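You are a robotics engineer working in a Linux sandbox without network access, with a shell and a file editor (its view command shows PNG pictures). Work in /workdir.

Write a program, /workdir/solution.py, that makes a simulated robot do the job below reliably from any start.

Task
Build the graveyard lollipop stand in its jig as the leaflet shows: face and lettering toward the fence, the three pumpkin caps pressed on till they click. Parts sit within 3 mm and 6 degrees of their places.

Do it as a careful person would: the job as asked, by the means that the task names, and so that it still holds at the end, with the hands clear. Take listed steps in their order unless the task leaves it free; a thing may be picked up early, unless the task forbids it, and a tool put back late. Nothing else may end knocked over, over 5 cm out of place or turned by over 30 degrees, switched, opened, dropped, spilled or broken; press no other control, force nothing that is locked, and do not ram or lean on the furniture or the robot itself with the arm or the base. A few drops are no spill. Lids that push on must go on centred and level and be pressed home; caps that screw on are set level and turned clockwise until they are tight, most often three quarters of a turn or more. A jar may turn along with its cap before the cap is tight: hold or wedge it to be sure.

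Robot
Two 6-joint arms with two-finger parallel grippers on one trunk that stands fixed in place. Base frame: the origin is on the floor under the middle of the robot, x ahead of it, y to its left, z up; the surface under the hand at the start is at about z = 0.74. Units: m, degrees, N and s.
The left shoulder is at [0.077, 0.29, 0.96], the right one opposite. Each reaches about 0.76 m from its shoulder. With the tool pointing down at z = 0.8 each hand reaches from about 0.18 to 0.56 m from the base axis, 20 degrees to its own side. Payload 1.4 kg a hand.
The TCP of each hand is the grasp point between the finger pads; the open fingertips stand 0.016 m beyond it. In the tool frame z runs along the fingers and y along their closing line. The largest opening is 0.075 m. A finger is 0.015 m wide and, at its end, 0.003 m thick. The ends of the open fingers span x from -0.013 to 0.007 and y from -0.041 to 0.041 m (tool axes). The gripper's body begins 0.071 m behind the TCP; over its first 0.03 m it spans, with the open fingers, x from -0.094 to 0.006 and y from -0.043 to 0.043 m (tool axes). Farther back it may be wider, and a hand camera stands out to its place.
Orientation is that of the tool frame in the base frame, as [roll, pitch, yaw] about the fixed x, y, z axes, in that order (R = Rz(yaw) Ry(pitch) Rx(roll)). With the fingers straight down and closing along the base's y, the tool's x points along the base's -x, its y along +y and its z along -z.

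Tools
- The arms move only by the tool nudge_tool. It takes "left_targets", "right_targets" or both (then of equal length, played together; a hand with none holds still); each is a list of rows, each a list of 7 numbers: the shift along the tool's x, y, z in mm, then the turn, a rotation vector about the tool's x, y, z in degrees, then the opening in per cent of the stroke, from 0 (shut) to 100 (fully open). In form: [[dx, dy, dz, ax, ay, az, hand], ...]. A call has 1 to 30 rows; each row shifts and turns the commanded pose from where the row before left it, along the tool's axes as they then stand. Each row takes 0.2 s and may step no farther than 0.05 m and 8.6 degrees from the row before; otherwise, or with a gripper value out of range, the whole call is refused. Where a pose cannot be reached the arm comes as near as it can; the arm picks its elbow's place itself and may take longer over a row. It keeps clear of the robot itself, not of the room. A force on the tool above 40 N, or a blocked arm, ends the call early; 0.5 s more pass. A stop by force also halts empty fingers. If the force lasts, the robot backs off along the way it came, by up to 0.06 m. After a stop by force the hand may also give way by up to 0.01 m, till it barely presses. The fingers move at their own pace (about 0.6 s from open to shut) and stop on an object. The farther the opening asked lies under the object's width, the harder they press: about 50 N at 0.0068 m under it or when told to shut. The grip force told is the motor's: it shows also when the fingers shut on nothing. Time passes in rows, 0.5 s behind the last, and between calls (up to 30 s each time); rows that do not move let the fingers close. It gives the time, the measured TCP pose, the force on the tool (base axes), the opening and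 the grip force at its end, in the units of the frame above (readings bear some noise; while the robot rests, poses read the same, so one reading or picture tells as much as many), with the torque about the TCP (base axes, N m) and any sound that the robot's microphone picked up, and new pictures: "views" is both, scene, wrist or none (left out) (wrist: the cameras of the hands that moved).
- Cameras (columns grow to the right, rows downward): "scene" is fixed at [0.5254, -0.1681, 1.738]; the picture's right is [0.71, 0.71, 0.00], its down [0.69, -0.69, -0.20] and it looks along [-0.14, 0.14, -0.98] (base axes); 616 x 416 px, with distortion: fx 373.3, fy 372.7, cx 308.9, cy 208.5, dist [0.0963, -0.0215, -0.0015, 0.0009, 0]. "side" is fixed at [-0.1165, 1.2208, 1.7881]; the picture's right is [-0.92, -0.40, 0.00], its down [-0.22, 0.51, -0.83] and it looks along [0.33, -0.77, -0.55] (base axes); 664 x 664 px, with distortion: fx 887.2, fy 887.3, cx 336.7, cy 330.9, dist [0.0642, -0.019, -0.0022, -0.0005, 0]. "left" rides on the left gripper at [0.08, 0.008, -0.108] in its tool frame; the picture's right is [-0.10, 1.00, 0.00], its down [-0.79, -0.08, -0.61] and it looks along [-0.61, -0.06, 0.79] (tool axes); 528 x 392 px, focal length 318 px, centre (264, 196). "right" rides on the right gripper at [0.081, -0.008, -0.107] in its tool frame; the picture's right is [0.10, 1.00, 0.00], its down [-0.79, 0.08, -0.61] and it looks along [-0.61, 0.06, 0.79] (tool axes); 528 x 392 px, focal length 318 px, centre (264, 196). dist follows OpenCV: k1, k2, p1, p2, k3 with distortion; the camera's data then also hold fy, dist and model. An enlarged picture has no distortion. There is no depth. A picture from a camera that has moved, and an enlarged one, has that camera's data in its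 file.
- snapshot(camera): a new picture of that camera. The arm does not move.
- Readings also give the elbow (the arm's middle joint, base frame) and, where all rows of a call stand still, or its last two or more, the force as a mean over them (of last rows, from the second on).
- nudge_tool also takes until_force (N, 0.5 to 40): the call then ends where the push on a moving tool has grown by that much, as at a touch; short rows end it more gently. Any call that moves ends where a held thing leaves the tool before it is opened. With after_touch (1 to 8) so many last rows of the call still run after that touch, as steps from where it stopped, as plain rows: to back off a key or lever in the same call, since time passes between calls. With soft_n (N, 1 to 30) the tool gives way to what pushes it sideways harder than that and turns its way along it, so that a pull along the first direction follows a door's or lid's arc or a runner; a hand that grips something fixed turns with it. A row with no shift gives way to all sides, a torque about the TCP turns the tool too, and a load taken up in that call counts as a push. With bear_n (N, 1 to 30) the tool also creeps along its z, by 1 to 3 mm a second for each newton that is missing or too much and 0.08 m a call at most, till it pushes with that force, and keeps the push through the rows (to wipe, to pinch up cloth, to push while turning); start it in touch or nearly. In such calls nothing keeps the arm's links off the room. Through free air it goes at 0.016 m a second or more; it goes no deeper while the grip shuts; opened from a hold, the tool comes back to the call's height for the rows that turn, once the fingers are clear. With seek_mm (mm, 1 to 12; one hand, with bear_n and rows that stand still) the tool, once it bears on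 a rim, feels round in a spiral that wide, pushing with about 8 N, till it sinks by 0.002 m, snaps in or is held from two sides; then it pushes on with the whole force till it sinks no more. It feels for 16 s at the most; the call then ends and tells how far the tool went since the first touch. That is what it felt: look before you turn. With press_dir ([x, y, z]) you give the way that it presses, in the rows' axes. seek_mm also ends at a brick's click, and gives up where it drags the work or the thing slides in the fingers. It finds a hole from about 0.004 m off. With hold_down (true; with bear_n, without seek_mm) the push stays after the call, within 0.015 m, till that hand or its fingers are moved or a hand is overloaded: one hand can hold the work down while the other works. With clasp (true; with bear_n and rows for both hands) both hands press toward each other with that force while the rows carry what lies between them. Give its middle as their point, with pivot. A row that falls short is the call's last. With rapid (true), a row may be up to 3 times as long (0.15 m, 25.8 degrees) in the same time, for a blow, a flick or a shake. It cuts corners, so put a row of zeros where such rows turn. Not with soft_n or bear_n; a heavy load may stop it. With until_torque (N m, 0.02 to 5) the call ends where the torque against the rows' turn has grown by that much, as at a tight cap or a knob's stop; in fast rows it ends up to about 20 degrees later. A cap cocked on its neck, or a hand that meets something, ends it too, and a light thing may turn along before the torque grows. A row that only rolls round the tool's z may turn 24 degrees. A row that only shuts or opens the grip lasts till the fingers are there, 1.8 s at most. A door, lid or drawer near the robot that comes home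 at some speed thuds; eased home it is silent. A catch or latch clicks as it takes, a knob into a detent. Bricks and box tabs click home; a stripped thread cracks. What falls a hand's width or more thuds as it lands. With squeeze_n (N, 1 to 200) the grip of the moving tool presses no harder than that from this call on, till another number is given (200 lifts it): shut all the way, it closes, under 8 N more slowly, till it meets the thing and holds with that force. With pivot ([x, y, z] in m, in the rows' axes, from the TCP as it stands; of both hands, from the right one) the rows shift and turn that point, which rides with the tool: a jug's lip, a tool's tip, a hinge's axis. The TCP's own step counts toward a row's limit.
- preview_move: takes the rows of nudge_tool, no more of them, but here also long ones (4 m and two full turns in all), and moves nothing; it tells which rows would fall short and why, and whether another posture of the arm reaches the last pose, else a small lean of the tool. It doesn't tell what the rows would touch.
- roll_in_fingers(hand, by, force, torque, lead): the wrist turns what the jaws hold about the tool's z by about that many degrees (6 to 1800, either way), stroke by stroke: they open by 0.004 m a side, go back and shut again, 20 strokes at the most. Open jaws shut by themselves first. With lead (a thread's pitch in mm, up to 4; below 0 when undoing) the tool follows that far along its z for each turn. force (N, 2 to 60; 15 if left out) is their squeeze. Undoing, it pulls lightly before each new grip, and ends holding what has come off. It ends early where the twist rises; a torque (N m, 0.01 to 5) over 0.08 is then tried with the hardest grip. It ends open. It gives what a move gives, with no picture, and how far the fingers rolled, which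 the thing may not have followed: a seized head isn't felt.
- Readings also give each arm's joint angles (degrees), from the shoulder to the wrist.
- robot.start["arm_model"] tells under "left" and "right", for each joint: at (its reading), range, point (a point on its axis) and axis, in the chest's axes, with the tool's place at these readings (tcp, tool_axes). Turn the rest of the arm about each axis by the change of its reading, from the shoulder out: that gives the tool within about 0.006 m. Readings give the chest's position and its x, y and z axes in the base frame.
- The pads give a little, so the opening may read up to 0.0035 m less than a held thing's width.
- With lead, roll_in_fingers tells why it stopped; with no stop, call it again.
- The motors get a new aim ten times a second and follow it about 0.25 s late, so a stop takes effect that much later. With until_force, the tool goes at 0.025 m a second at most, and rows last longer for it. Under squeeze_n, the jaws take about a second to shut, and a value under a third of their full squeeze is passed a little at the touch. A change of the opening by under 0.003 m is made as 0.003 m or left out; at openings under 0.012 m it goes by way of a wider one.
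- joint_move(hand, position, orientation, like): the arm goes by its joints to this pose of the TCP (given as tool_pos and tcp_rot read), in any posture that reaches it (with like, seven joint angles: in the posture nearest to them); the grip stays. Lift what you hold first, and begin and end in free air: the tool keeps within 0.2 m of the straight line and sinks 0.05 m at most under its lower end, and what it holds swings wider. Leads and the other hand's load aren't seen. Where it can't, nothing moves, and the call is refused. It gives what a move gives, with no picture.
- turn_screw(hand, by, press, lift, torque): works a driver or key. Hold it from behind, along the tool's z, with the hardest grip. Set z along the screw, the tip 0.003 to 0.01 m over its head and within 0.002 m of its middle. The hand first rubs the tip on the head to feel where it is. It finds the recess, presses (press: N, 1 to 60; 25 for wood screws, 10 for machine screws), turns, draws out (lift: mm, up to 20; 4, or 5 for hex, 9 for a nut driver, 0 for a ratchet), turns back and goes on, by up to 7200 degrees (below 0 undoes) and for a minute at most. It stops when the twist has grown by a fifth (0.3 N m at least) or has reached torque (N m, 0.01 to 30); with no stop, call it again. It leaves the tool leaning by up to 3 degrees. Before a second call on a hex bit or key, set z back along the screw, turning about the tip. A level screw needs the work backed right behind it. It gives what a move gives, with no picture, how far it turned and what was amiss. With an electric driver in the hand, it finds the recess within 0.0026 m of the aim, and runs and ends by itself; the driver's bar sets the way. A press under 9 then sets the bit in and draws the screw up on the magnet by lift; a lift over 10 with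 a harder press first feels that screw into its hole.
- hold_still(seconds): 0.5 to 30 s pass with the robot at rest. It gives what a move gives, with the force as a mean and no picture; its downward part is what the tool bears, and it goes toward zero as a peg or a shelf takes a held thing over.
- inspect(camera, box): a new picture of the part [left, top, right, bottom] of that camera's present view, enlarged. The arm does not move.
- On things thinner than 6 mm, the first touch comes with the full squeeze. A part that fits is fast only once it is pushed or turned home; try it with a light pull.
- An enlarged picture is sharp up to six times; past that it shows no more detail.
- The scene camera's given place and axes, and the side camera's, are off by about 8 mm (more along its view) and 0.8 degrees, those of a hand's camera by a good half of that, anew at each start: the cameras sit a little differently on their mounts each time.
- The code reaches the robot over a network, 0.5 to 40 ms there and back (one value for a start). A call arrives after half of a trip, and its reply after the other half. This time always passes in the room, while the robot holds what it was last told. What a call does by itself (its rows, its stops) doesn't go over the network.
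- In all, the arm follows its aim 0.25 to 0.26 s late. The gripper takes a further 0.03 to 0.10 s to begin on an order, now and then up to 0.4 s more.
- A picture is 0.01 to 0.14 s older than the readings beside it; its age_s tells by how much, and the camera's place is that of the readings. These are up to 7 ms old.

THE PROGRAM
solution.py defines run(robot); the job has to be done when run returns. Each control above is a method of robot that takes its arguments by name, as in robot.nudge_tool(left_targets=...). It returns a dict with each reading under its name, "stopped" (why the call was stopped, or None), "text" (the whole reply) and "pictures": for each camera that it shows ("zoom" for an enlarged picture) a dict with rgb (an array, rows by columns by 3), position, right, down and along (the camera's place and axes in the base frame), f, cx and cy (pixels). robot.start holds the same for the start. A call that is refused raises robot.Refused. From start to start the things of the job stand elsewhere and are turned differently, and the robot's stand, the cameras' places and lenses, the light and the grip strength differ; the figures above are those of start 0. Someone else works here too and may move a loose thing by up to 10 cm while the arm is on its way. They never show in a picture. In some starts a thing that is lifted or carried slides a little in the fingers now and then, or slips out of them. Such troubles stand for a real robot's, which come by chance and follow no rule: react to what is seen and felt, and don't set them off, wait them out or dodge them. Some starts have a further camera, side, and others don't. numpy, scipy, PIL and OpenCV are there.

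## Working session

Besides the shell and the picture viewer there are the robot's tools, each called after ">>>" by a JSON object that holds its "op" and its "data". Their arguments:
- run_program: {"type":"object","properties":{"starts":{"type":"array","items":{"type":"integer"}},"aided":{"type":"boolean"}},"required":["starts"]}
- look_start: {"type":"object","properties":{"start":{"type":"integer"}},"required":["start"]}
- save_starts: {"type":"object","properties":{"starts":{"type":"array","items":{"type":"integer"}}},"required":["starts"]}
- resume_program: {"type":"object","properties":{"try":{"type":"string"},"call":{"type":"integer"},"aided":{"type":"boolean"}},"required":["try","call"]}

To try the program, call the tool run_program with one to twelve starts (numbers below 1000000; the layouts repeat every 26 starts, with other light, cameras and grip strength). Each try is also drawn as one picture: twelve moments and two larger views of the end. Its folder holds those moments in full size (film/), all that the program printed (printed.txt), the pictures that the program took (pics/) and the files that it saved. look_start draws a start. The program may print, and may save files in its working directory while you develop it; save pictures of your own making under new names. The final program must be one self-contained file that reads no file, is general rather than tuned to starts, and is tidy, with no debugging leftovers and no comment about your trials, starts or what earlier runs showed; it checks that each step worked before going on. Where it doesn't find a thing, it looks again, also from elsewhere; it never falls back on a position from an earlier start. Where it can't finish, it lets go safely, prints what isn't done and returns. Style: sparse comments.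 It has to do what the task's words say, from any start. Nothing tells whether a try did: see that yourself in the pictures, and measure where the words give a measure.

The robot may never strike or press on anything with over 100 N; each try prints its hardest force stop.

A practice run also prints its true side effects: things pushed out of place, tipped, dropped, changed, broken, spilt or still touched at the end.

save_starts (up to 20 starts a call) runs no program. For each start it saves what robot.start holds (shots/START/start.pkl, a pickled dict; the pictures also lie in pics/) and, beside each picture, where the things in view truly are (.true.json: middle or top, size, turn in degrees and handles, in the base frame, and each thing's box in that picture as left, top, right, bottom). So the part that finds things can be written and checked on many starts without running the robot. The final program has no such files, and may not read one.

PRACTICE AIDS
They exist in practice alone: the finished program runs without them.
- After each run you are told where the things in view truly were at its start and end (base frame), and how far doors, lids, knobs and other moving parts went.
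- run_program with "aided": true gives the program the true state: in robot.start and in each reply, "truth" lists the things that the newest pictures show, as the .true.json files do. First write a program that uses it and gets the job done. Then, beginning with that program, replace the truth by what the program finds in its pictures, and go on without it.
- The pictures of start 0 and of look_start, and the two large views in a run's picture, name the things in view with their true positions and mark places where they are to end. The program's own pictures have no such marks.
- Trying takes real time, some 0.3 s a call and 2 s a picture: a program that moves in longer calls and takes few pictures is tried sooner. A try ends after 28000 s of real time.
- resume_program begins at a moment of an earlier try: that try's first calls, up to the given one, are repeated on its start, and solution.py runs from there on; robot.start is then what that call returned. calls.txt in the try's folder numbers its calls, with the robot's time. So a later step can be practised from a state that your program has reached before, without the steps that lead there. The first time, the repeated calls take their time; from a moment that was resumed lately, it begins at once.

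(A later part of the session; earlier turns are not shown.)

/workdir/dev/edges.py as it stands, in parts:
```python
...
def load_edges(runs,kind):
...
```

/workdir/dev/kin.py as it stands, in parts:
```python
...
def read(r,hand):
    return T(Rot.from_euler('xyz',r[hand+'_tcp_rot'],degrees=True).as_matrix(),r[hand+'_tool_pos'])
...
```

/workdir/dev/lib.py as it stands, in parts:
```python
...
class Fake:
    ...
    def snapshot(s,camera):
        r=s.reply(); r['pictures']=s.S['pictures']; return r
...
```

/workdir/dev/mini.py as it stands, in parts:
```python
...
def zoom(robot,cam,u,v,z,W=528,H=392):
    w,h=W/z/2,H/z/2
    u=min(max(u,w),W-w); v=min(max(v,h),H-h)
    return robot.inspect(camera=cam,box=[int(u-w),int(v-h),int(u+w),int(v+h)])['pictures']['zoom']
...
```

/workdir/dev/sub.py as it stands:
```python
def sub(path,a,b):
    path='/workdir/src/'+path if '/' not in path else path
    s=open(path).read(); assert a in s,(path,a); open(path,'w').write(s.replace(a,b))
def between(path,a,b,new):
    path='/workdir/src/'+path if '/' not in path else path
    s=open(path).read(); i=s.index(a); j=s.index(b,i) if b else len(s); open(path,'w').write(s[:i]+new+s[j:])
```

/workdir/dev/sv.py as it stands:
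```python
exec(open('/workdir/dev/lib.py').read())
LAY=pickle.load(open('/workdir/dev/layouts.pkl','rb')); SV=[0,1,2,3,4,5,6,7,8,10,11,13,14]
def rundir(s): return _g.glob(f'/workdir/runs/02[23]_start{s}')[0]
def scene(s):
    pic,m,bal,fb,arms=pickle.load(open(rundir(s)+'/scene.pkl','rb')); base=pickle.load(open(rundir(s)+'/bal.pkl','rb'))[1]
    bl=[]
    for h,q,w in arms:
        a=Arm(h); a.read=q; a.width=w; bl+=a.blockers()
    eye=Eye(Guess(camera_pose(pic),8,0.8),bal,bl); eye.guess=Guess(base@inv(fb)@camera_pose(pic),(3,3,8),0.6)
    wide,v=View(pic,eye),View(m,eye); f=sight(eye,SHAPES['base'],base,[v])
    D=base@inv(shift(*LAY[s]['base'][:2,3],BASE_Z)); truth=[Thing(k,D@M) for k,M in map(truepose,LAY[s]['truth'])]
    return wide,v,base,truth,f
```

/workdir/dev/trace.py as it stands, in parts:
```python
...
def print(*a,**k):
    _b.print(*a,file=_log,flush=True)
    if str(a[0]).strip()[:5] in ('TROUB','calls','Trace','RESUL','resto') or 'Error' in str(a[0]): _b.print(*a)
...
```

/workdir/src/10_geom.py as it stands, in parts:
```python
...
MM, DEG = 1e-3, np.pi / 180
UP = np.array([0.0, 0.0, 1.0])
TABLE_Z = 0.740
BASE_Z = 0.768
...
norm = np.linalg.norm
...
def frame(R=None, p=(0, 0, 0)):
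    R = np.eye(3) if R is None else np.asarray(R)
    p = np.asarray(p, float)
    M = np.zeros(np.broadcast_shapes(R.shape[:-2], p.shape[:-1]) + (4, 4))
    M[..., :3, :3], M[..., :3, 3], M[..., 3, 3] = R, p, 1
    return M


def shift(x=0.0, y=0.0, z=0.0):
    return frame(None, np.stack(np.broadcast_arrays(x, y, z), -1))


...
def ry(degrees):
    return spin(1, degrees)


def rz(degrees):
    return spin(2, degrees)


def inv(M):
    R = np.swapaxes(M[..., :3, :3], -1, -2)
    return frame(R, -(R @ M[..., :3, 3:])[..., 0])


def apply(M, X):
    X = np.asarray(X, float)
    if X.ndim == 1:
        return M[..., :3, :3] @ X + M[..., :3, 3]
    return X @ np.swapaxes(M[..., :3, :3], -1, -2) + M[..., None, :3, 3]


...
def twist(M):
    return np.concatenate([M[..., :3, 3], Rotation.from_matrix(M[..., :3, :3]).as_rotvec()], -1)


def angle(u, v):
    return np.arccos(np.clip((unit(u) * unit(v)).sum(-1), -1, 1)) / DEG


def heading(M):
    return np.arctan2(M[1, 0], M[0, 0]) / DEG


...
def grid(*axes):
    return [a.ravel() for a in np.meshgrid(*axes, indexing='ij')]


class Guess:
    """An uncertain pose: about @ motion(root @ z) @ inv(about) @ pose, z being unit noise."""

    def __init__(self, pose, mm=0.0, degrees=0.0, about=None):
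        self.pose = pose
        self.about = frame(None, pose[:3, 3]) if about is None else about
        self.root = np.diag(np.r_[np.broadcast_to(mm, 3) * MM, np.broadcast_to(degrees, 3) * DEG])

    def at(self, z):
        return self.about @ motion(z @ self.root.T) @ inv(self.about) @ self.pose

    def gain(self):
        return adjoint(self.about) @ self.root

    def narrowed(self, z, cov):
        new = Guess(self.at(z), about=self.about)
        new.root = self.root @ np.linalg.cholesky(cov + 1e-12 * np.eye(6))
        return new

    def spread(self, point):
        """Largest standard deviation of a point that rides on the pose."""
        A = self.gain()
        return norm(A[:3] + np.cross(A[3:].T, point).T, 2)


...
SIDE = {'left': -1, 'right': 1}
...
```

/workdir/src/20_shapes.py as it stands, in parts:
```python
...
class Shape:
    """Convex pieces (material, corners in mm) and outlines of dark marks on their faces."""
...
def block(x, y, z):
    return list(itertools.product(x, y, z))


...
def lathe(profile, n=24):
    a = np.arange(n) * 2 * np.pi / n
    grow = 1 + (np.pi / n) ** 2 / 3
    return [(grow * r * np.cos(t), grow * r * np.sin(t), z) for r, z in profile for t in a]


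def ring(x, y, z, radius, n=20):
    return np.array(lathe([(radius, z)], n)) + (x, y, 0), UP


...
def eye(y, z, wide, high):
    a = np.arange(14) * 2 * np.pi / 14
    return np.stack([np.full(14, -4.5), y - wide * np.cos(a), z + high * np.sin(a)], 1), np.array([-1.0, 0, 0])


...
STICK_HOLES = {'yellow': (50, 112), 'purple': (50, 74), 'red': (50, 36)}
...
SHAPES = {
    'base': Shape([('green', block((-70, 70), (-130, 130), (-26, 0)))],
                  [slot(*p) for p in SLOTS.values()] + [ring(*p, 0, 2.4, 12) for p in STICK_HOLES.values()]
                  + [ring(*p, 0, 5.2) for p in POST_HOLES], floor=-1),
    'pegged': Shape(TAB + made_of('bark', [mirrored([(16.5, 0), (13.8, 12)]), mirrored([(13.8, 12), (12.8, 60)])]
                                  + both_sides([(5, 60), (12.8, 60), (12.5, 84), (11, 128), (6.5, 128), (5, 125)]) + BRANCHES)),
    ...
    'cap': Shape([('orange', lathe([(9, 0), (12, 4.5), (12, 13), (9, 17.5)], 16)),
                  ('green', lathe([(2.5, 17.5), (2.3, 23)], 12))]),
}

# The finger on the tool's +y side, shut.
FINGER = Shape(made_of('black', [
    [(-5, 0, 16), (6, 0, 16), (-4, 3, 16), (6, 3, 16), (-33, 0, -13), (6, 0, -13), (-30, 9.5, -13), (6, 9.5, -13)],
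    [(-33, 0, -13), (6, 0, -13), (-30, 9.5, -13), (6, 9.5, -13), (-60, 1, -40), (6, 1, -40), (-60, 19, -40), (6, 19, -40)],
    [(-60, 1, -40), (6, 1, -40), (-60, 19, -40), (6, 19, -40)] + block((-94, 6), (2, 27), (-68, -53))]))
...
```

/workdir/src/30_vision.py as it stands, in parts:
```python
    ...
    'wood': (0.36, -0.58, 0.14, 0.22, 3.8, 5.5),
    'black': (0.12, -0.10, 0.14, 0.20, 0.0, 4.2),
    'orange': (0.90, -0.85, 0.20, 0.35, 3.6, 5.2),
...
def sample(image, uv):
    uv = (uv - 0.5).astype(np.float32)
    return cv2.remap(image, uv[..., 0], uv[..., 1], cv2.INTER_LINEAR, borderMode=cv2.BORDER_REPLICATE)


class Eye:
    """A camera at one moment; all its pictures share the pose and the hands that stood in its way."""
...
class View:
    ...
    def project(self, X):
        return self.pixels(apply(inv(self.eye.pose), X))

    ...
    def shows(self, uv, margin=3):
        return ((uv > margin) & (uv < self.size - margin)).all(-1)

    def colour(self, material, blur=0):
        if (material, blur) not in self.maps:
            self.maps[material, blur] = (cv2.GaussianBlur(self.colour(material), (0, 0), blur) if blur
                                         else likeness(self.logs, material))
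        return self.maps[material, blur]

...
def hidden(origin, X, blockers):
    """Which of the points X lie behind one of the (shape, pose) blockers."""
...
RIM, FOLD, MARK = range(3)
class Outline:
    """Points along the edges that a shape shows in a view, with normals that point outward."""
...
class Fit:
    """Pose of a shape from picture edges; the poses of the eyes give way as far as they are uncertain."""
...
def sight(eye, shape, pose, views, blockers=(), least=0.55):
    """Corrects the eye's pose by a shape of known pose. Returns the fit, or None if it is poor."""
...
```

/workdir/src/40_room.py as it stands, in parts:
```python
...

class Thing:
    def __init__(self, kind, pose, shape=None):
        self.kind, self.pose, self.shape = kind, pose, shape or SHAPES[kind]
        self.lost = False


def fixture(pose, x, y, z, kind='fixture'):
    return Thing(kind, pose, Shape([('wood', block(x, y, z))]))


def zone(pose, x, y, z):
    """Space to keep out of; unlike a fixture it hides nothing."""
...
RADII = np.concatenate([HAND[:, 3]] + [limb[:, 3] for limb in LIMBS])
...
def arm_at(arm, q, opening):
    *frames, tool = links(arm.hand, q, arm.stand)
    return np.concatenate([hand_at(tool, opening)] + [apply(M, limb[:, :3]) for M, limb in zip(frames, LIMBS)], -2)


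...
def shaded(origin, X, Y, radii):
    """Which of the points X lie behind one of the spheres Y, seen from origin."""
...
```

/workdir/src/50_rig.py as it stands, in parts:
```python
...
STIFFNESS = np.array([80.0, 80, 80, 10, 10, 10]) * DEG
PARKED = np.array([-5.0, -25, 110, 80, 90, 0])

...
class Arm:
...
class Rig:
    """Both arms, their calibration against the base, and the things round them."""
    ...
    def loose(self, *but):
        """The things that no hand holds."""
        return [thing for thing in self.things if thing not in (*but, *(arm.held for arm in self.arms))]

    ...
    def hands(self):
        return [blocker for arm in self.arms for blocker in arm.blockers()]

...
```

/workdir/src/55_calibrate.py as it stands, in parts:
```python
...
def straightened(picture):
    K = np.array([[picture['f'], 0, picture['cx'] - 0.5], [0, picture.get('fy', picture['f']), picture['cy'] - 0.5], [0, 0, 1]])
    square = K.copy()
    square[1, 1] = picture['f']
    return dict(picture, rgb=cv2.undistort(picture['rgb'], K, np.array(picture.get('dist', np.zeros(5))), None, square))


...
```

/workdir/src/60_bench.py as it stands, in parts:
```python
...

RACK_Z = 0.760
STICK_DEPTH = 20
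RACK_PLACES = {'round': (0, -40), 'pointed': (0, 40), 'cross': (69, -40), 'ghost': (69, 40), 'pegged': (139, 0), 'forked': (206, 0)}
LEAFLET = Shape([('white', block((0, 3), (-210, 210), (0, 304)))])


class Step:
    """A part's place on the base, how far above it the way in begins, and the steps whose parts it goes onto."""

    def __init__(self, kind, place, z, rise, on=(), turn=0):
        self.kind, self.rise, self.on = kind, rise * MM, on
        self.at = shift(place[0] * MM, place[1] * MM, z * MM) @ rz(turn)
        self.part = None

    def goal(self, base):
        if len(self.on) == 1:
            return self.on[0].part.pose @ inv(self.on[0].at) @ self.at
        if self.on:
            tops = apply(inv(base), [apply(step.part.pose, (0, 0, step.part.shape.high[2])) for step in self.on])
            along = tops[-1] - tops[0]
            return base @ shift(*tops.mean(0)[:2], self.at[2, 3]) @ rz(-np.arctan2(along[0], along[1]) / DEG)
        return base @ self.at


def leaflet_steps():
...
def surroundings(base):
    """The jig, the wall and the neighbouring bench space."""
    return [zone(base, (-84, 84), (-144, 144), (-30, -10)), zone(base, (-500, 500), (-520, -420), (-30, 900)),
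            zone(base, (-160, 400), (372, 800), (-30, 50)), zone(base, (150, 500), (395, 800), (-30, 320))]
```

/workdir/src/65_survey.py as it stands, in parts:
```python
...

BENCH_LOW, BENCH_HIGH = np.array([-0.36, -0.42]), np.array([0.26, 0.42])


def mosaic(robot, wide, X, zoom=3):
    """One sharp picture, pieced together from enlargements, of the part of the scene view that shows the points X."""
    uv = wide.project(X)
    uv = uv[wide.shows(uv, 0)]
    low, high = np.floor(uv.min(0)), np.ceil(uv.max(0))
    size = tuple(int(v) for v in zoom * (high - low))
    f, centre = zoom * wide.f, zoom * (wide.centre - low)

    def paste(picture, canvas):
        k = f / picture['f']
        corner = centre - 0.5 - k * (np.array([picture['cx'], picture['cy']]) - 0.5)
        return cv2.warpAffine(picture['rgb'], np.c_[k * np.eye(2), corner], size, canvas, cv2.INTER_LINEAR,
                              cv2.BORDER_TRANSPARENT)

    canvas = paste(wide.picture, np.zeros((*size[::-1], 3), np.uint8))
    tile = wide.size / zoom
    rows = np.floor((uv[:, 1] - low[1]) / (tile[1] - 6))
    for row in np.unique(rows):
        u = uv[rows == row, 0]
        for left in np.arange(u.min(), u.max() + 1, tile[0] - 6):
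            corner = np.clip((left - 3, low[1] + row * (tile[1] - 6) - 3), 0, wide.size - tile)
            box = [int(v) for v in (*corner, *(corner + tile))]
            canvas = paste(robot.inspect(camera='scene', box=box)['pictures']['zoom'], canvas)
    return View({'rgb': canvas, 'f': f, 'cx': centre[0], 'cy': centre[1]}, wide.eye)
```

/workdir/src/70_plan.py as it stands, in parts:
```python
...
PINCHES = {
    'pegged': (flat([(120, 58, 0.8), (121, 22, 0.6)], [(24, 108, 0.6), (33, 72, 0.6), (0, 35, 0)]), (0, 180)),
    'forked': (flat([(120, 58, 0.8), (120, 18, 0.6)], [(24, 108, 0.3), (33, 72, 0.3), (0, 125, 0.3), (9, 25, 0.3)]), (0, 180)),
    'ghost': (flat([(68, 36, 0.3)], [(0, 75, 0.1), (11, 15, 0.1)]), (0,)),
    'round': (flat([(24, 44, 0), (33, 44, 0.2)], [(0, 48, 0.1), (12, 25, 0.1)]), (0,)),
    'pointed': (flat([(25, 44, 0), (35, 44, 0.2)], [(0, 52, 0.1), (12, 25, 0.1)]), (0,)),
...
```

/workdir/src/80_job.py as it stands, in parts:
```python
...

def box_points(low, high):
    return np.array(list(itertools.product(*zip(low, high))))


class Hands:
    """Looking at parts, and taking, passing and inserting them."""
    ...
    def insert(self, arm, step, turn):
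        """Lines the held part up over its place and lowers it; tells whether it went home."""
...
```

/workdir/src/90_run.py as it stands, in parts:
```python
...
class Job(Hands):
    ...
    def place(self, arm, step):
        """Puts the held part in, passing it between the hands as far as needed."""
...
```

View /tmp/m0.png

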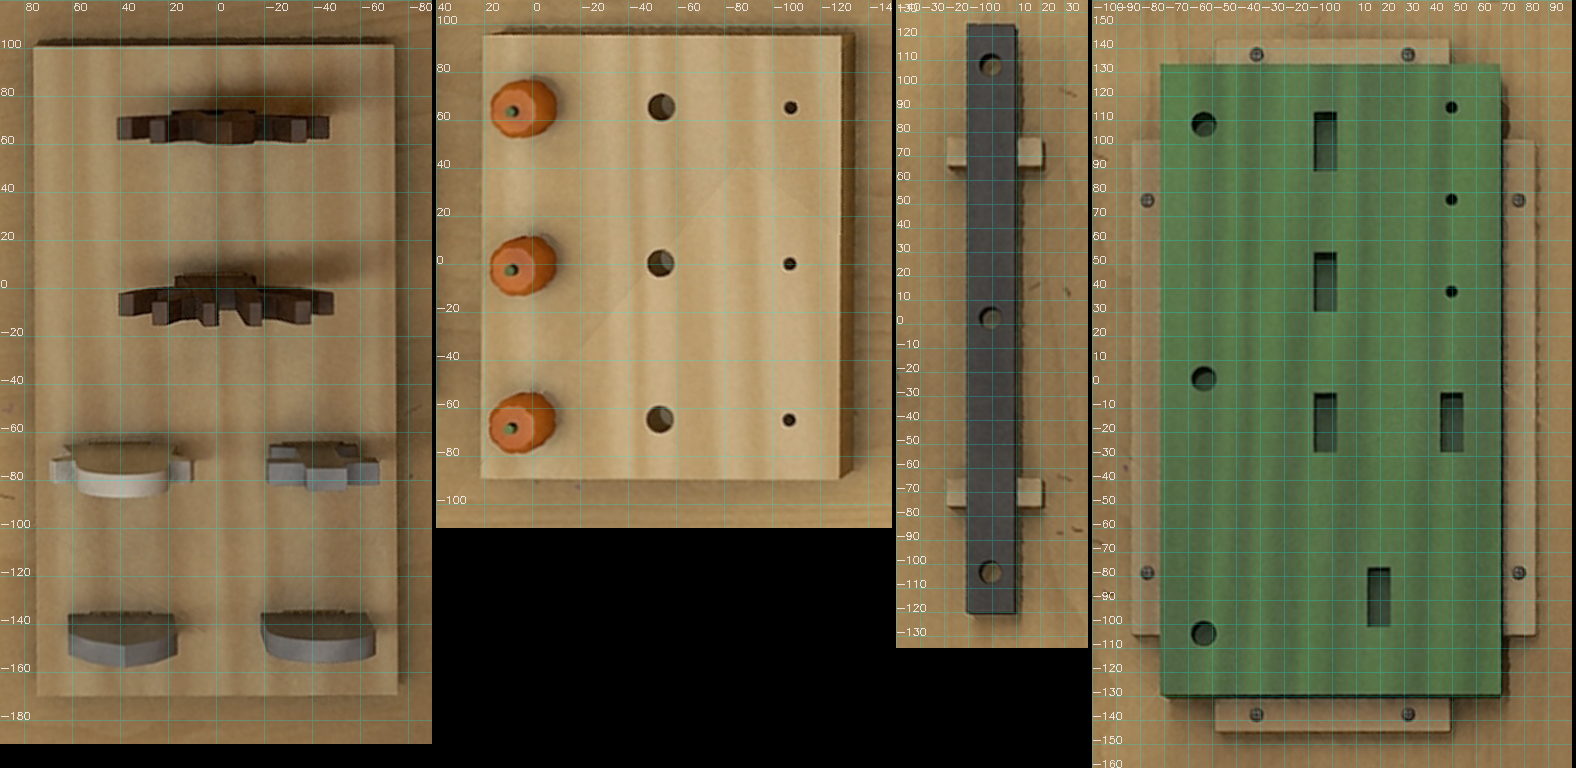

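```bash
cd /workdir && python3 - <<'E'
import sys; sys.path.insert(0,'dev')
from sub import *
between('60_bench.py',"RACK_Z =","\n\nclass Step",'''STICK_DEPTH = 20
HOLDER = 19.5
RACK_PLACES = {'round': (-103.5, -40, 0), 'pointed': (-103.5, 40, 0), 'cross': (-34.5, -40, 0), 'ghost': (-34.5, 40, 0),
               'pegged': (34.5, 0, 0), 'forked': (102.5, 0, -13.5)}
''')
sub('20_shapes.py','''                  ('green', lathe([(2.5, 17.5), (2.3, 23)], 12))]),
''','''                  ('green', lathe([(2.5, 17.5), (2.3, 23)], 12))]),
    'rack': Shape([('pine', block((-135.5, 135.5), (-75, 75), (-19.5, 0)))], floor=-1),
    'tray': Shape([('pine', block((-92.5, 92.5), (-75, 75), (-19.5, 0)))],
                  [ring(x, y, 0, r, 12) for x in (-65, 0, 65) for y, r in ((0, 5.2), (-54, 2.4))], floor=-1),
    'blocks': Shape([('pine', block((-20, 20), (y - 6, y + 6), (-11.5, 0))) for y in (-71, 71)]),
    'leaflet': Shape([('paper', block((0, 3), (-208, 208), (0, 304)))]),
''')
sub('30_vision.py',"    'black':","    'pine': (0.36, -0.58, 0.14, 0.22, 3.8, 5.5),\n    'paper': (0.15, -0.18, 0.12, 0.17, 4.2, 6.0),\n    'black':")
E
cat > /tmp/a.py <<'E'
exec(open('/workdir/dev/sv.py').read()); __name__='x'; exec(open('/workdir/dev/edges.py').read().split('\n',1)[1])
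S={}
def add(m,s,L): 
    if len(L): S.setdefault(m,[]).append(np.c_[L[:,0]-L[:,1],L[:,2]-L[:,1],L.mean(1)])
for s in SV:
    w,v,b,T,f=scene(s); P={t.kind:t.pose for t in T}; caps=[t.pose for t in T if t.kind=='cap']
    H=[Thing('rack',P['pegged']@shift(-0.0345)),Thing('tray',caps[1]@shift(0,-0.0535))]
    for t in T+H+[Thing('base',b)]:
        bl=[(o.shape,o.pose) for o in T if o is not t]
        ft=Fit(t.shape,Guess(t.pose,(2,2,1),(1,1,1.5)),[v],bl)
        if ft.points<40: continue
        S.setdefault('sup_'+t.kind,[]).append((ft.support,norm(apply(ft.pose,t.shape.middle)-apply(t.pose,t.shape.middle))*1000))
        pose=v.eye.pose@inv(ft.eyes[v.eye])@ft.pose; o=Outline(t.shape,pose,v,bl); k=o.kind==RIM
        L=sample(v.logs,(o.uv-2.2*o.normal)[None])[0]; Lo=sample(v.logs,(o.uv+6*o.normal)[None])[0]
        for m in set(o.material): add(m,s,L[k&(o.material==m)])
        if t.kind in('rack','red'): add('table',s,Lo[k])
    add('paper',s,sample(v.logs,v.project(apply(b,np.c_[np.full(40,0.2),np.linspace(-.1,.1,40),np.full(40,0.0)]))[None])[0])
Hd={}
for kind in SHAPES:
    for e in load_edges(['021'],kind):
        for m in set(e[4]):
            L=e[8][(e[4]==m)&(e[3]==RIM)&(e[7]>0.2)]; Hd.setdefault(m,[]).append(np.c_[L[:,0]-L[:,1],L[:,2]-L[:,1],L.mean(1)])
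np.set_printoptions(precision=2)
for m,A in S.items():
    A=np.vstack(A)
    if m[:3]=='sup': print(m,'support',np.percentile(A[:,0],[0,20,50]),'err',np.percentile(A[:,1],[50,100])); continue
    print(m,*np.percentile(A,[10,50,90],0).T,'| hand',*(np.percentile(np.vstack(Hd[m]),[10,50,90],0).T if m in Hd else []))
E
python3 /tmp/a.py
```

```text
sup_pegged support [0.88 0.9  0.93] err [0.52 2.02]
bark [0.16 0.3  0.38] [-0.66 -0.53 -0.39] [3.01 3.27 3.91] | hand [0.22 0.32 0.47] [-0.71 -0.55 -0.36] [2.95 3.37 3.77]
sup_forked support [0.84 0.86 0.88] err [0.78 1.72]
sup_round support [0.71 0.79 0.82] err [0.58 1.58]
stone [-0.06  0.03  0.13] [-0.5  -0.3  -0.19] [3.59 4.07 4.51] | hand [-0.04  0.02  0.1 ] [-0.43 -0.31 -0.2 ] [3.58 3.93 4.21]
wood [0.07 0.12 0.22] [-0.67 -0.54 -0.45] [3.56 4.22 4.66] | hand [0.07 0.17 0.23] [-0.82 -0.71 -0.6 ] [3.48 3.92 4.14]
sup_cross support [0.7  0.79 0.82] err [0.62 1.81]
sup_pointed support [0.81 0.83 0.84] err [0.89 1.66]
sup_ghost support [0.31 0.68 0.72] err [0.7  1.08]
white [-0.06  0.04  0.11] [-0.53 -0.35 -0.25] [4.06 4.47 4.93] | hand
sup_post support [0.75 0.86 0.91] err [0.97 2.2 ]
black [-0.04  0.02  0.14] [-0.47 -0.28 -0.22] [3.29 3.77 3.96] | hand [-0.01  0.21  0.32] [-0.5  -0.41 -0.15] [2.64 2.99 3.65]
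sup_rail support [0.66 0.76 0.91] err [1.1  1.64]
sup_yellow support [0.77 0.88 0.97] err [1.14 2.98]
stick [-0.06 -0.04 -0.  ] [-0.34 -0.28 -0.24] [4.72 4.9  5.02] | hand [-0.05 -0.02  0.08] [-0.44 -0.39 -0.19] [4.38 4.71 5.01]
yellow [0.2  0.29 0.34] [-1.97 -1.78 -1.44] [3.67 3.84 4.02] | hand [0.13 0.27 0.36] [-2.31 -1.37 -0.82] [3.65 4.   4.55]
sup_purple support [0.86 0.9  0.94] err [0.98 2.4 ]
purple [0.56 0.73 0.89] [0.07 0.3  0.65] [3.3  3.53 3.79] | hand
sup_red support [0.14 0.81 0.9 ] err [0.93 1.97]
red [0.37 1.32 1.58] [-0.77 -0.61 -0.41] [3.08 3.34 4.14] | hand [0.75 1.28 1.7 ] [-0.8  -0.56 -0.33] [3.01 3.43 4.02]
table [0.1  0.14 0.17] [-0.62 -0.59 -0.55] [4.   4.31 4.59] | hand
sup_cap support [0.63 0.92 1.  ] err [0.85 2.27]
orange [0.51 0.61 0.67] [-1.3  -1.14 -0.9 ] [3.64 3.98 4.33] | hand
green [-0.41 -0.37 -0.19] [-0.72 -0.67 -0.62] [4.06 4.17 4.3 ] | hand
sup_rack support [0.75 0.95 0.98] err [0.99 3.13]
pine [0.05 0.09 0.14] [-0.57 -0.54 -0.48] [4.37 4.64 4.86] | hand
sup_tray support [0.74 0.76 0.78] err [2.8  3.36]
sup_base support [0.95 0.99 1.  ] err [0.09 0.39]
paper [-0.39 -0.06  0.  ] [-0.73 -0.35 -0.25] [3.62 3.87 4.83] | hand
```

```bash
cd /workdir && python3 - <<'E'
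import sys; sys.path.insert(0,'dev')
from sub import *
between('30_vision.py',"COLOURS = {","BASE_RGB",'''COLOURS = {
    'green': (-0.39, -0.68, 0.14, 0.25, 3.0, 5.3),
    'bark': (0.31, -0.54, 0.14, 0.22, 2.0, 3.9),
    'white': (0.03, -0.33, 0.11, 0.17, 3.8, 6.0),
    'stone': (0.02, -0.30, 0.10, 0.16, 3.2, 4.9),
    'stick': (-0.02, -0.31, 0.10, 0.15, 4.1, 6.0),
    'wood': (0.15, -0.63, 0.11, 0.18, 3.3, 5.3),
    'pine': (0.09, -0.55, 0.09, 0.14, 3.8, 5.4),
    'paper': (-0.03, -0.30, 0.08, 0.12, 4.1, 6.0),
    'black': (0.05, -0.30, 0.18, 0.20, 0.0, 4.0),
    'orange': (0.61, -1.12, 0.16, 0.30, 3.2, 5.0),
    'yellow': (0.28, -1.70, 0.15, 0.45, 3.2, 5.2),
    'purple': (0.73, 0.35, 0.30, 0.40, 2.6, 4.8),
    'red': (1.30, -0.60, 0.38, 0.32, 2.6, 4.8),
}
''')
E
cat > /tmp/a.py <<'E'
exec(open('/workdir/dev/sv.py').read())
for q in [PARKED,(0,-50,125,80,90,0),(0,-60,130,80,90,0),(0,-60,120,70,90,90),(0,-60,100,60,90,0),(0,-55,80,20,90,0),(20,-60,130,80,90,0),(0,-70,135,80,90,0)]:
    q=np.array(q,float); out=[]
    for s in range(16):
        b=LAY[s]['base']; x,y=grid(np.arange(0.19,0.8,.01),np.arange(b[1,3]-.40,b[1,3]+.36,.01)); X=np.c_[x,y,x*0+0.75]
        h=sum(shaded(LAY[s]['cam'][:3,3],X,arm_at(Arm(hd),q,0.075),RADII) for hd in SIDE); out.append(int((h>0).sum()))
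    S=arm_at(Arm('right'),q,0.075); print(q,out,(S-RADII[:,None]).min(0).round(2),(S+RADII[:,None]).max(0).round(2))
E
python3 /tmp/a.py
```

```text
[ -5. -25. 110.  80.  90.   0.] [0, 0, 45, 230, 266, 274, 0, 0, 138, 23, 398, 254, 17, 42, 367, 192] [-0.08 -0.38  1.01] [ 0.33 -0.25  1.33]
[  0. -50. 125.  80.  90.   0.] [0, 0, 0, 40, 81, 121, 0, 0, 54, 8, 186, 151, 0, 0, 139, 0] [-0.17 -0.36  0.98] [ 0.23 -0.24  1.3 ]
[  0. -60. 130.  80.  90.   0.] [0, 0, 0, 0, 5, 45, 0, 0, 3, 0, 106, 81, 0, 0, 59, 0] [-0.19 -0.36  0.96] [ 0.2  -0.24  1.28]
[  0. -60. 120.  70.  90.  90.] [0, 0, 18, 62, 86, 120, 0, 0, 57, 0, 183, 138, 0, 0, 140, 10] [-0.2  -0.36  0.96] [ 0.26 -0.15  1.31]
[  0. -60. 100.  60.  90.   0.] [0, 0, 0, 0, 3, 9, 0, 0, 3, 0, 88, 33, 0, 0, 31, 0] [-0.22 -0.36  0.96] [ 0.21 -0.24  1.41]
[  0. -55.  80.  20.  90.   0.] [0, 0, 0, 0, 0, 0, 0, 0, 0, 0, 7, 0, 0, 0, 0, 0] [-0.22 -0.36  0.97] [ 0.13 -0.24  1.53]
[ 20. -60. 130.  80.  90.   0.] [0, 0, 0, 2, 7, 26, 0, 0, 6, 0, 98, 62, 0, 0, 36, 0] [-0.18 -0.42  0.96] [ 0.21 -0.2   1.28]
[  0. -70. 135.  80.  90.   0.] [0, 0, 0, 0, 0, 0, 0, 0, 0, 0, 43, 18, 0, 0, 5, 0] [-0.22 -0.36  0.95] [ 0.18 -0.24  1.25]
```

```bash
cd /workdir && python3 - <<'E'
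import sys; sys.path.insert(0,'dev')
from sub import *
sub('50_rig.py',"PARKED = np.array([-5.0, -25, 110, 80, 90, 0])","PARKED = np.array([0.0, -60, 95, 50, 90, 0])")
between('65_survey.py',"BENCH_LOW","def mosaic",'''BENCH = (-0.37, 0.24), (-0.42, 0.37)
FACES = [np.eye(4), ry(90), ry(-90)]

# Per kind: its most telling material, how high that sits on it (mm), and the ways in which it comes to rest.
LOOKS = {
    'pegged': ('bark', 35, FACES[:2]), 'forked': ('bark', 90, FACES[:2]), 'ghost': ('white', 40, FACES),
    'round': ('stone', 30, FACES[:2]), 'pointed': ('stone', 30, FACES[:2]), 'cross': ('stone', 49, FACES[:2]),
    'post': ('black', 11, FACES[:2]), 'rail': ('black', 4.5, FACES[:2]), 'cap': ('orange', 9, [np.eye(4), ry(90), ry(145)]),
    'rack': ('pine', 0, FACES[:1]), 'tray': ('pine', 0, FACES[:1]), 'leaflet': ('paper', 20, [ry(28)]),
    **{colour: (colour, 90, [ry(83)]) for colour in STICK_HOLES},
}


''')
s=open('src/65_survey.py').read()
s+='''def anchor(kind):
    return np.array([0, 0, LOOKS[kind][1] * MM])


def rested(kind, turn):
    """The pose, so turned, in which a thing stands on the level zero with its anchor over the origin."""
    pose = turn @ frame(None, -anchor(kind))
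    return shift(z=-apply(pose, np.vstack(SHAPES[kind].corners))[:, 2].min()) @ pose


def agreement(shape, pose, views, blockers):
    outlines = [o for o in (Outline(shape, pose, view, blockers) for view in views) if len(o)]
    return sum(o.score(pose[None], 1.5)[0] for o in outlines) / (sum(map(len, outlines)) + 10)


def likely_poses(kind, view, spots, blockers, yaws=None, count=6):
    """The best few resting poses for a thing, by a sweep over the spots (points on what it may lie on)."""
    shape, (material, _, turns) = SHAPES[kind], LOOKS[kind]
    size = norm(np.vstack(shape.corners) - anchor(kind), axis=1).max()
    origin, found = view.eye.pose[:3, 3], []
    for turn in turns:
        rest = rested(kind, turn)
        X = spots + apply(rest, anchor(kind))
        uv = view.project(X)
        fitting = sample(view.colour(material, 2), uv[None] if len(uv) < 30000 else uv[:, None].repeat(1, 1)) if 0 else None
        ij = np.clip(uv, 0, view.size - 1).astype(int)
        fitting = view.colour(material, 2)[ij[:, 1], ij[:, 0]] * view.shows(uv)
        keep = np.argsort(-fitting)[:6000]
        keep = keep[fitting[keep] > (0.25 if material != 'pine' else -1)]
        keep = keep[~hidden(origin, X[keep], [*blockers, *view.eye.blockers])]
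        cells = np.floor(spots[keep, :2] / 0.16) @ (1, 100)
        for cell in np.unique(cells):
            at = spots[keep[cells == cell]]
            middle = at[norm(at - at.mean(0), axis=1).argmin()]
            blur = (3 if size < 0.04 else 6) * max(1, round(view.f * MM / norm(middle - origin)))
            period = 360 / len(PINCHES[kind][1]) if kind in PINCHES and rest[2, 2] > 0.99 else 360
            for yaw in np.arange(0, period, max(5, 0.008 / size / DEG)) if yaws is None else yaws:
                outline = Outline(shape, frame(None, middle) @ rz(yaw) @ rest, view, (), 60, 300)
                if len(outline):
                    poses = frame(None, at) @ rz(yaw) @ rest
                    score = outline.score(poses, blur) / len(outline)
                    found += [(score[k], poses[k]) for k in np.argsort(-score)[:4]]
    best = []
    for _, pose in sorted(found, key=lambda entry: -entry[0])[:400]:
        corners = apply(pose, box_points(shape.low, shape.high))
        if all(norm(corners - other, axis=1).max() > 0.008 + size / 5 for _, other in best):
            best.append((pose, corners))
    return [pose for pose, _ in best[:count]]


def best_pose(kind, poses, view, blockers, least=0.6):
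    """The pose near one of these that agrees best with the view, or None."""
    shape, best = SHAPES[kind], (0, None)
    for pose in poses:
        about = frame(None, apply(pose, anchor(kind)))
        for tilt, handicap in ((1.5, 0), (10, 0.08)) if kind in PINCHES else ((0.7, 0),):
            fit = Fit(shape, Guess(pose, (3, 3, tilt / 2), (tilt, tilt, 3), about), [view], blockers)
            seen = view.eye.pose @ inv(fit.eyes[view.eye]) @ fit.pose
            score = fit.support * agreement(shape, seen, [view], blockers) - handicap
            if fit.support > least and fit.points > 20 and score > best[0]:
                best = score, fit.pose
            if fit.support > 0.85 or fit.support < 0.35:
                break
    return best


'''
s=s.replace("        fitting = sample(view.colour(material, 2), uv[None] if len(uv) < 30000 else uv[:, None].repeat(1, 1)) if 0 else None\n","")
open('src/65_survey.py','w').write(s)
sub('80_job.py','''def box_points(low, high):
    return np.array(list(itertools.product(*zip(low, high))))


''','')
sub('10_geom.py','''class Guess:''','''def box_points(low, high):
    return np.array(list(itertools.product(*zip(low, high))))


class Guess:''')
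E
cat > /tmp/a.py <<'E'
exec(open('/workdir/dev/sv.py').read())
for s in SV:
    w,v,b,T,f=scene(s); P={t.kind:t.pose for t in T}; caps=[t.pose for t in T if t.kind=='cap']; t0=time.time()
    def spots(xs,ys,step):
        x,y=grid(np.arange(*xs,step),np.arange(*ys,step)); X=apply(b,np.c_[x,y,0*x]); X[:,2]=TABLE_Z; return X
    bl=[(SHAPES['base'],b)]; out=[]
    for kind,xs,ys,true,view in (('leaflet',(0.08,0.26),(-0.2,0.2),b,v),('rack',(-0.25,0.1),(-0.38,-0.18),P['pegged']@shift(-0.0345),v),('tray',(-0.25,0.15),(0.17,0.33),caps[1]@shift(0,-0.0535),v)):
        ps=likely_poses(kind,view,spots(xs,ys,0.006),bl,np.arange(-35,36,3),3); sc,pose=best_pose(kind,ps,view,bl)
        if pose is None: out.append(kind+' NONE'); continue
        if kind=='leaflet':
            ft=Fit(SHAPES[kind],Guess(pose,(3,3,1),(0.1,4,1)),[w,v],bl); pose=ft.pose; out.append(f'{kind} {sc:.2f} {ft.support:.2f} {((inv(b)@pose)[:3,3]*1000).round()} {heading(pose):.0f} lean {angle(pose[:3,2],UP):.1f}')
        else: out.append(f'{kind} {sc:.2f} {(twist(inv(true)@pose)*np.repeat([1000,57.3],3)).round(1)[[0,1,5]]}')
    print(s,' | '.join(out),round(time.time()-t0,1))
E
python3 /tmp/a.py
```

```text
0 leaflet 1.18 0.88 [183.  82. -26.] 0 lean 29.6 | rack 0.89 [-160.5 -122.    11. ] | tray 0.72 [3.2 1.7 0.1] 2.3
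1 leaflet 0.91 0.84 [175. -22. -26.] 2 lean 28.6 | rack 0.92 [-0.7  0.5  0.5] | tray 0.64 [2.9 0.8 0. ] 2.5
2 leaflet 1.19 0.97 [164.  -0. -26.] -1 lean 28.1 | rack 0.69 [  1.3 -36.1   2.6] | tray 0.69 [ 2.8 -1.3 -0. ] 2.2
3 leaflet 1.10 0.90 [142. -86. -25.] 2 lean 27.9 | rack 0.61 [-1.1  1.  -0.4] | tray 0.64 [ 2.1 -0.7 -0.3] 2.3
4 leaflet 1.01 0.88 [178.  -7. -26.] -4 lean 26.0 | rack 0.76 [0.3 0.5 0.3] | tray 0.71 [ 3.4 -0.2 -0.1] 2.3
5 leaflet 1.05 0.82 [185. -77. -26.] 1 lean 28.9 | rack 0.79 [-0.9 -0.1 -0.1] | tray 0.67 [ 1.7 -0.5 -0. ] 2.2
6 leaflet 1.01 0.83 [178.   2. -26.] -2 lean 29.7 | rack 0.60 [  7.7 -73.    8.1] | tray 0.68 [ 2.9  0.1 -0.2] 2.5
7 leaflet 0.93 0.85 [178.  76. -26.] -2 lean 29.5 | rack 0.97 [ 0.4  1.2 -0.1] | tray 0.64 [3.1 0.8 0. ] 2.5
8 leaflet 1.01 0.85 [178. -31. -26.] 0 lean 28.5 | rack 0.76 [-0.2  0.7 -0. ] | tray 0.68 [ 2.8 -0.3  0.1] 2.3
10 leaflet 1.04 0.83 [164.  -2. -26.] 0 lean 28.7 | rack 0.72 [-29.1 -83.4   6.1] | tray 0.70 [ 2.7 -0.2 -0.3] 2.3
11 leaflet 1.03 0.83 [182.  -4. -26.] -1 lean 29.0 | rack 0.64 [-1.5  2.9 -0.4] | tray 0.69 [2.5 1.6 0.1] 2.1
13 leaflet 1.26 1.00 [185.  25. -26.] -1 lean 28.9 | rack 0.62 [-0.3 -1.3 -0.1] | tray 0.70 [ 2.5 -1.4 -0.3] 2.3
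14 leaflet 1.11 0.85 [169.  99. -26.] 1 lean 28.4 | rack 0.73 [-0.8 -0.1  0.3] | tray 0.64 [ 2.1 -0.3 -0.5] 2.1
```

```bash
cd /workdir && python3 - <<'E'
import sys; sys.path.insert(0,'dev')
from sub import *
sub('20_shapes.py',"for x in (-65, 0, 65) for y, r in","for x in (-67.5, -2.5, 62.5) for y, r in")
sub('65_survey.py',"[ry(28)]","[ry(28.7)]")
sub('65_survey.py','''def likely_poses(kind, view, spots, blockers, yaws=None, count=6):''','''def likely_poses(thing, view, spots, blockers, yaws=None, count=6):''')
sub('65_survey.py','''    shape, (material, _, turns) = SHAPES[kind], LOOKS[kind]
''','''    kind, shape = thing.kind, thing.shape
    material, _, turns = LOOKS[kind]
''')
sub('65_survey.py','''def best_pose(kind, poses, view, blockers, least=0.6):
    """The pose near one of these that agrees best with the view, or None."""
    shape, best = SHAPES[kind], (0, None)
''','''def best_pose(thing, poses, view, blockers, least=0.6):
    """The pose near one of these that agrees best with the view, or None, after a score for it."""
    kind, shape, best = thing.kind, thing.shape, (0, None)
''')
between('60_bench.py',"HOLDER =","\n\nclass Step",'''RACK_PLACES = {kind: shift(*np.array(place) * MM) for kind, place in {
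    'round': (-103.5, -40, 0), 'pointed': (-103.5, 40, 0), 'cross': (-34.5, -40, 0), 'ghost': (-34.5, 40, 0),
    'pegged': (34.5, 0, 0), 'forked': (102.5, 0, -13.5)}.items()}
''')
s=open('src/65_survey.py').read()
s+='''class Survey:
    """Keeps track of the things on the bench with the scene camera."""

    AREAS = {'leaflet': ((0.06, 0.28), (-0.22, 0.22)), 'rack': ((-0.28, 0.14), (-0.38, -0.16)),
             'tray': ((-0.28, 0.18), (0.14, 0.36))}

    def __init__(self, rig, parts):
        self.rig, self.parts = rig, parts
        self.holders = {kind: Thing(kind) for kind in self.AREAS}
        self.blocks = self.camera = self.balance = None
        self.phantoms = []
        rig.things += [*self.holders.values(), *parts]

    def view(self):
        """The whole bench, with the camera's pose tied to the base."""
        rig = self.rig
        picture = straightened(rig.robot.snapshot(camera='scene')['pictures']['scene'])
        eye = Eye(Guess(self.camera, (3, 3, 8), 0.6), self.balance, rig.hands())
        view = mosaic(rig.robot, View(picture, eye), self.spots(*BENCH, 0.02))
        if sight(eye, rig.base.shape, rig.base.pose, [view], rig.blockers(rig.base)):
            self.camera = eye.pose
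        return view

    def spots(self, xs, ys, step, onto=()):
        """A grid on the bench, or on top of the things that stand there."""
        x, y = grid(np.arange(*xs, step), np.arange(*ys, step))
        X = apply(self.rig.base.pose, np.c_[x, y, np.full(len(x), TABLE_Z - BASE_Z)])
        for thing in onto:
            if not thing.lost:
                X[(np.abs(apply(inv(thing.pose), X)[:, :2]) < thing.shape.high[:2]).all(1), 2] = thing.pose[2, 3]
        return X

    def confirm(self, thing, view):
        """Marks a thing as lost if the view shows that it has left its place."""
        if not thing.lost:
            guess = Guess(thing.pose, 1.5, 1.0, frame(None, apply(thing.pose, thing.shape.middle)))
            fit = Fit(thing.shape, guess, [view], self.rig.blockers(thing))
            moved = norm(apply(fit.pose, thing.shape.middle) - guess.about[:3, 3]) > 0.004
            thing.lost = fit.points > 20 and (fit.support < 0.45 or moved)

    def find_holder(self, holder, view):
        racked = [part for part in self.parts if part.racked and holder.kind == 'rack']
        pieces = [(material, apply(pose, corners) / MM)
                  for shape, pose in [(holder.shape, np.eye(4))] + [(part.shape, RACK_PLACES[part.kind]) for part in racked]
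                  for material, corners in zip(shape.materials, shape.corners)]
        loaded = Thing(holder.kind, shape=Shape(pieces, floor=-1)) if racked else holder
        blockers = self.rig.blockers(holder, *racked)
        poses = likely_poses(loaded, view, self.spots(*self.AREAS[holder.kind], 0.006), blockers, np.arange(-36, 37, 3), 4)
        pose = best_pose(loaded, poses, view, blockers)[1]
        if pose is not None:
            holder.put(pose)
            for part in racked:
                part.put(pose @ RACK_PLACES[part.kind])

    def find(self, part, view):
        rig = self.rig
        spots = self.spots(*BENCH, 0.003, [rig.base, self.holders['rack'], self.holders['tray']])
        if part.kind == 'rail' and not part.handled:
            spots[:, 2] -= SHAPES['blocks'].low[2]
        blockers = rig.blockers()
        poses = [pose for pose in likely_poses(part, view, spots, blockers)
                 if all(kind != part.kind or norm(apply(pose, anchor(kind)) - at) > 0.01 for kind, at in self.phantoms)]
        score, pose = best_pose(part, poses, view, blockers)
        self.trace(part, score)
        if score > 0.6:
            part.put(pose)
            part.racked = False
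            if part.kind == 'rail' and not part.handled:
                self.blocks = self.blocks or Thing('blocks')
                self.blocks.put(pose)
                rig.things += [self.blocks] * (self.blocks not in rig.things)

    def trace(self, *what):
        pass

    def update(self, view, wanted):
        """Checks the holders and the wanted parts, and searches for those that are not where they were."""
        for thing in [*self.holders.values(), *wanted]:
            self.confirm(thing, view)
        rack = self.holders['rack']
        racked = [part for part in wanted if part.racked]
        rack.lost |= bool(racked) and all(part.lost for part in racked)
        for holder in self.holders.values():
            if holder.lost:
                self.find_holder(holder, view)
        for part in wanted:
            if part.racked:
                self.confirm(part, view)
        for part in sorted(wanted, key=lambda part: -part.shape.radius):
            if part.lost:
                self.find(part, view)


'''
open('src/65_survey.py','w').write(s)
between('40_room.py',"class Thing:","\n\ndef fixture",'''class Thing:
    """Something in the room; it counts as lost while its place is not known."""

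    def __init__(self, kind, pose=None, shape=None):
        self.kind, self.pose, self.shape = kind, pose, shape or SHAPES[kind]
        self.lost = pose is None
        self.racked = self.handled = False

    def put(self, pose):
        self.pose, self.lost = pose, False
''')
sub('50_rig.py','''        """The things that no hand holds."""
        return [thing for thing in self.things if thing not in (*but, *(arm.held for arm in self.arms))]''','''        """The things whose place is known and that no hand holds."""
        held = [arm.held for arm in self.arms]
        return [thing for thing in self.things if not thing.lost and thing not in (*but, *held)]''')
E
cat >> dev/sv.py <<'E'
def surveyed(s,show=False):
    w,v,b,T,f=scene(s); rig=Rig(Fake(s)); rig.first_base=b; rig.base=Thing('base',b); rig.things+=[rig.base]+surroundings(b)
    parts=[Thing(st.kind) for st in leaflet_steps()]
    for p in parts: p.racked=p.kind in RACK_PLACES
    S=Survey(rig,parts); sc={}; S.trace=lambda p,x:sc.__setitem__(p,x)
    S.update(v,parts); return rig,S,parts,T,v,sc
E
cat > dev/t12.py <<'E'
exec(open('/workdir/dev/sv.py').read())
for s in map(int,sys.argv[1:]):
    t0=time.time(); rig,S,parts,T,v,sc=surveyed(s); out=[]; ok=[]
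    for p in parts:
        if p.lost: out.append(f'{p.kind} LOST {sc.get(p,0):.2f}'); continue
        c=lambda t:apply(t.pose,t.shape.middle); t=min((t for t in T if t.kind==p.kind),key=lambda t:norm(c(t)-c(p)))
        d,a=norm(c(t)-c(p))*1000,angle(t.pose[:3,2],p.pose[:3,2])
        if d>4 or a>6: out.append(f'{p.kind} {d:.0f}mm {a:.0f}deg {sc.get(p,0):.2f}')
        elif p in sc: ok.append(sc[p])
    t1=time.time(); before=[p.pose for p in parts]; S.update(v,parts)
    print(s,[h.kind for h in S.holders.values() if h.lost],out,'min ok %.2f'%min(ok),'t',round(t1-t0),round(time.time()-t1,1),'changed',[p.kind for p,b in zip(parts,before) if p.pose is not b],flush=True)
    pickle.dump({k:h.pose for k,h in S.holders.items()},open(f'/workdir/dev/holders_{s}.pkl','wb'))
E
export OMP_NUM_THREADS=1 OPENBLAS_NUM_THREADS=1; python3 dev/t12.py 0 1 2 3 4 5 6 > /tmp/o1 2>&1 & python3 dev/t12.py 7 8 10 11 13 14 > /tmp/o2 2>&1; wait; cat /tmp/o1 /tmp/o2
```

```text
0 [] ['post LOST 0.58', 'cap 1mm 145deg 0.87', 'cap 2mm 145deg 0.82', 'cap 3mm 145deg 0.81'] min ok 0.63 t 17 2.5 changed []
1 [] ['cap 1mm 145deg 0.93', 'cap 3mm 145deg 0.91', 'cap 2mm 145deg 0.92'] min ok 0.60 t 20 1.5 changed []
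2 [] ['cap 3mm 145deg 1.09', 'cap 1mm 145deg 1.10', 'cap 2mm 145deg 1.08'] min ok 0.66 t 17 1.4 changed []
3 [] ['cap 1mm 145deg 0.97', 'cap 3mm 145deg 1.01', 'cap 3mm 145deg 0.96'] min ok 0.61 t 18 1.3 changed []
4 [] ['red 1mm 8deg 1.01', 'cap 2mm 145deg 1.03', 'cap 2mm 145deg 0.99', 'cap 2mm 145deg 1.03'] min ok 0.66 t 15 1.3 changed []
5 [] ['cap 2mm 145deg 0.95', 'cap 1mm 145deg 0.98', 'cap 2mm 145deg 0.87'] min ok 0.66 t 17 1.3 changed []
6 [] ['post LOST 0.58', 'post LOST 0.58', 'rail 8mm 117deg 0.91', 'cap 2mm 145deg 0.90', 'cap 3mm 145deg 0.90', 'cap 1mm 145deg 0.90'] min ok 0.67 t 16 4.3 changed []
7 [] ['rail 8mm 115deg 0.86', 'cap 2mm 145deg 0.97', 'cap 1mm 145deg 0.96', 'cap 1mm 145deg 1.00'] min ok 0.62 t 15 1.3 changed []
8 [] ['cap 2mm 145deg 0.97', 'cap 2mm 145deg 0.99', 'cap 2mm 145deg 0.93'] min ok 0.69 t 16 1.4 changed []
10 [] ['ghost 323mm 0deg 0.86', 'cap 1mm 145deg 0.86', 'cap 3mm 145deg 0.85', 'cap 2mm 90deg 0.87'] min ok 0.61 t 27 1.2 changed []
11 [] ['red 14mm 47deg 0.88', 'cap 3mm 145deg 1.06', 'cap 2mm 145deg 1.07', 'cap 2mm 145deg 1.06'] min ok 0.66 t 14 1.2 changed []
13 [] ['purple 3mm 6deg 1.00', 'rail 1mm 10deg 0.90', 'cap 3mm 145deg 1.09', 'cap 2mm 145deg 1.11', 'cap 2mm 145deg 1.09'] min ok 0.70 t 16 1.4 changed []
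14 [] ['post LOST 0.51', 'cap 3mm 145deg 0.92', 'cap 3mm 145deg 0.91', 'cap 2mm 145deg 0.91'] min ok 0.63 t 18 2.7 changed []
```

```bash
cd /workdir && cat > /tmp/a.py <<'E'
import cv2,glob,numpy as np
P=sorted(glob.glob('/workdir/runs/021_start0/pics/*zoom.png')); I=[]
for p in P:
    n=int(p.split('/')[-1].split('_')[0])
    if n>275:
        im=cv2.imread(p); im=(255*(im/255)**0.7).astype(np.uint8); im=cv2.resize(im,(264,196),interpolation=cv2.INTER_AREA); cv2.putText(im,str(n),(3,15),0,0.5,(255,255,255)); I.append(im)
I=I[:24]
while len(I)%6: I.append(I[0]*0)
cv2.imwrite('/tmp/m0.png',np.vstack([np.hstack(I[k:k+6]) for k in range(0,len(I),6)])); print(len(I))
E
python3 /tmp/a.py
```

```text
24
```

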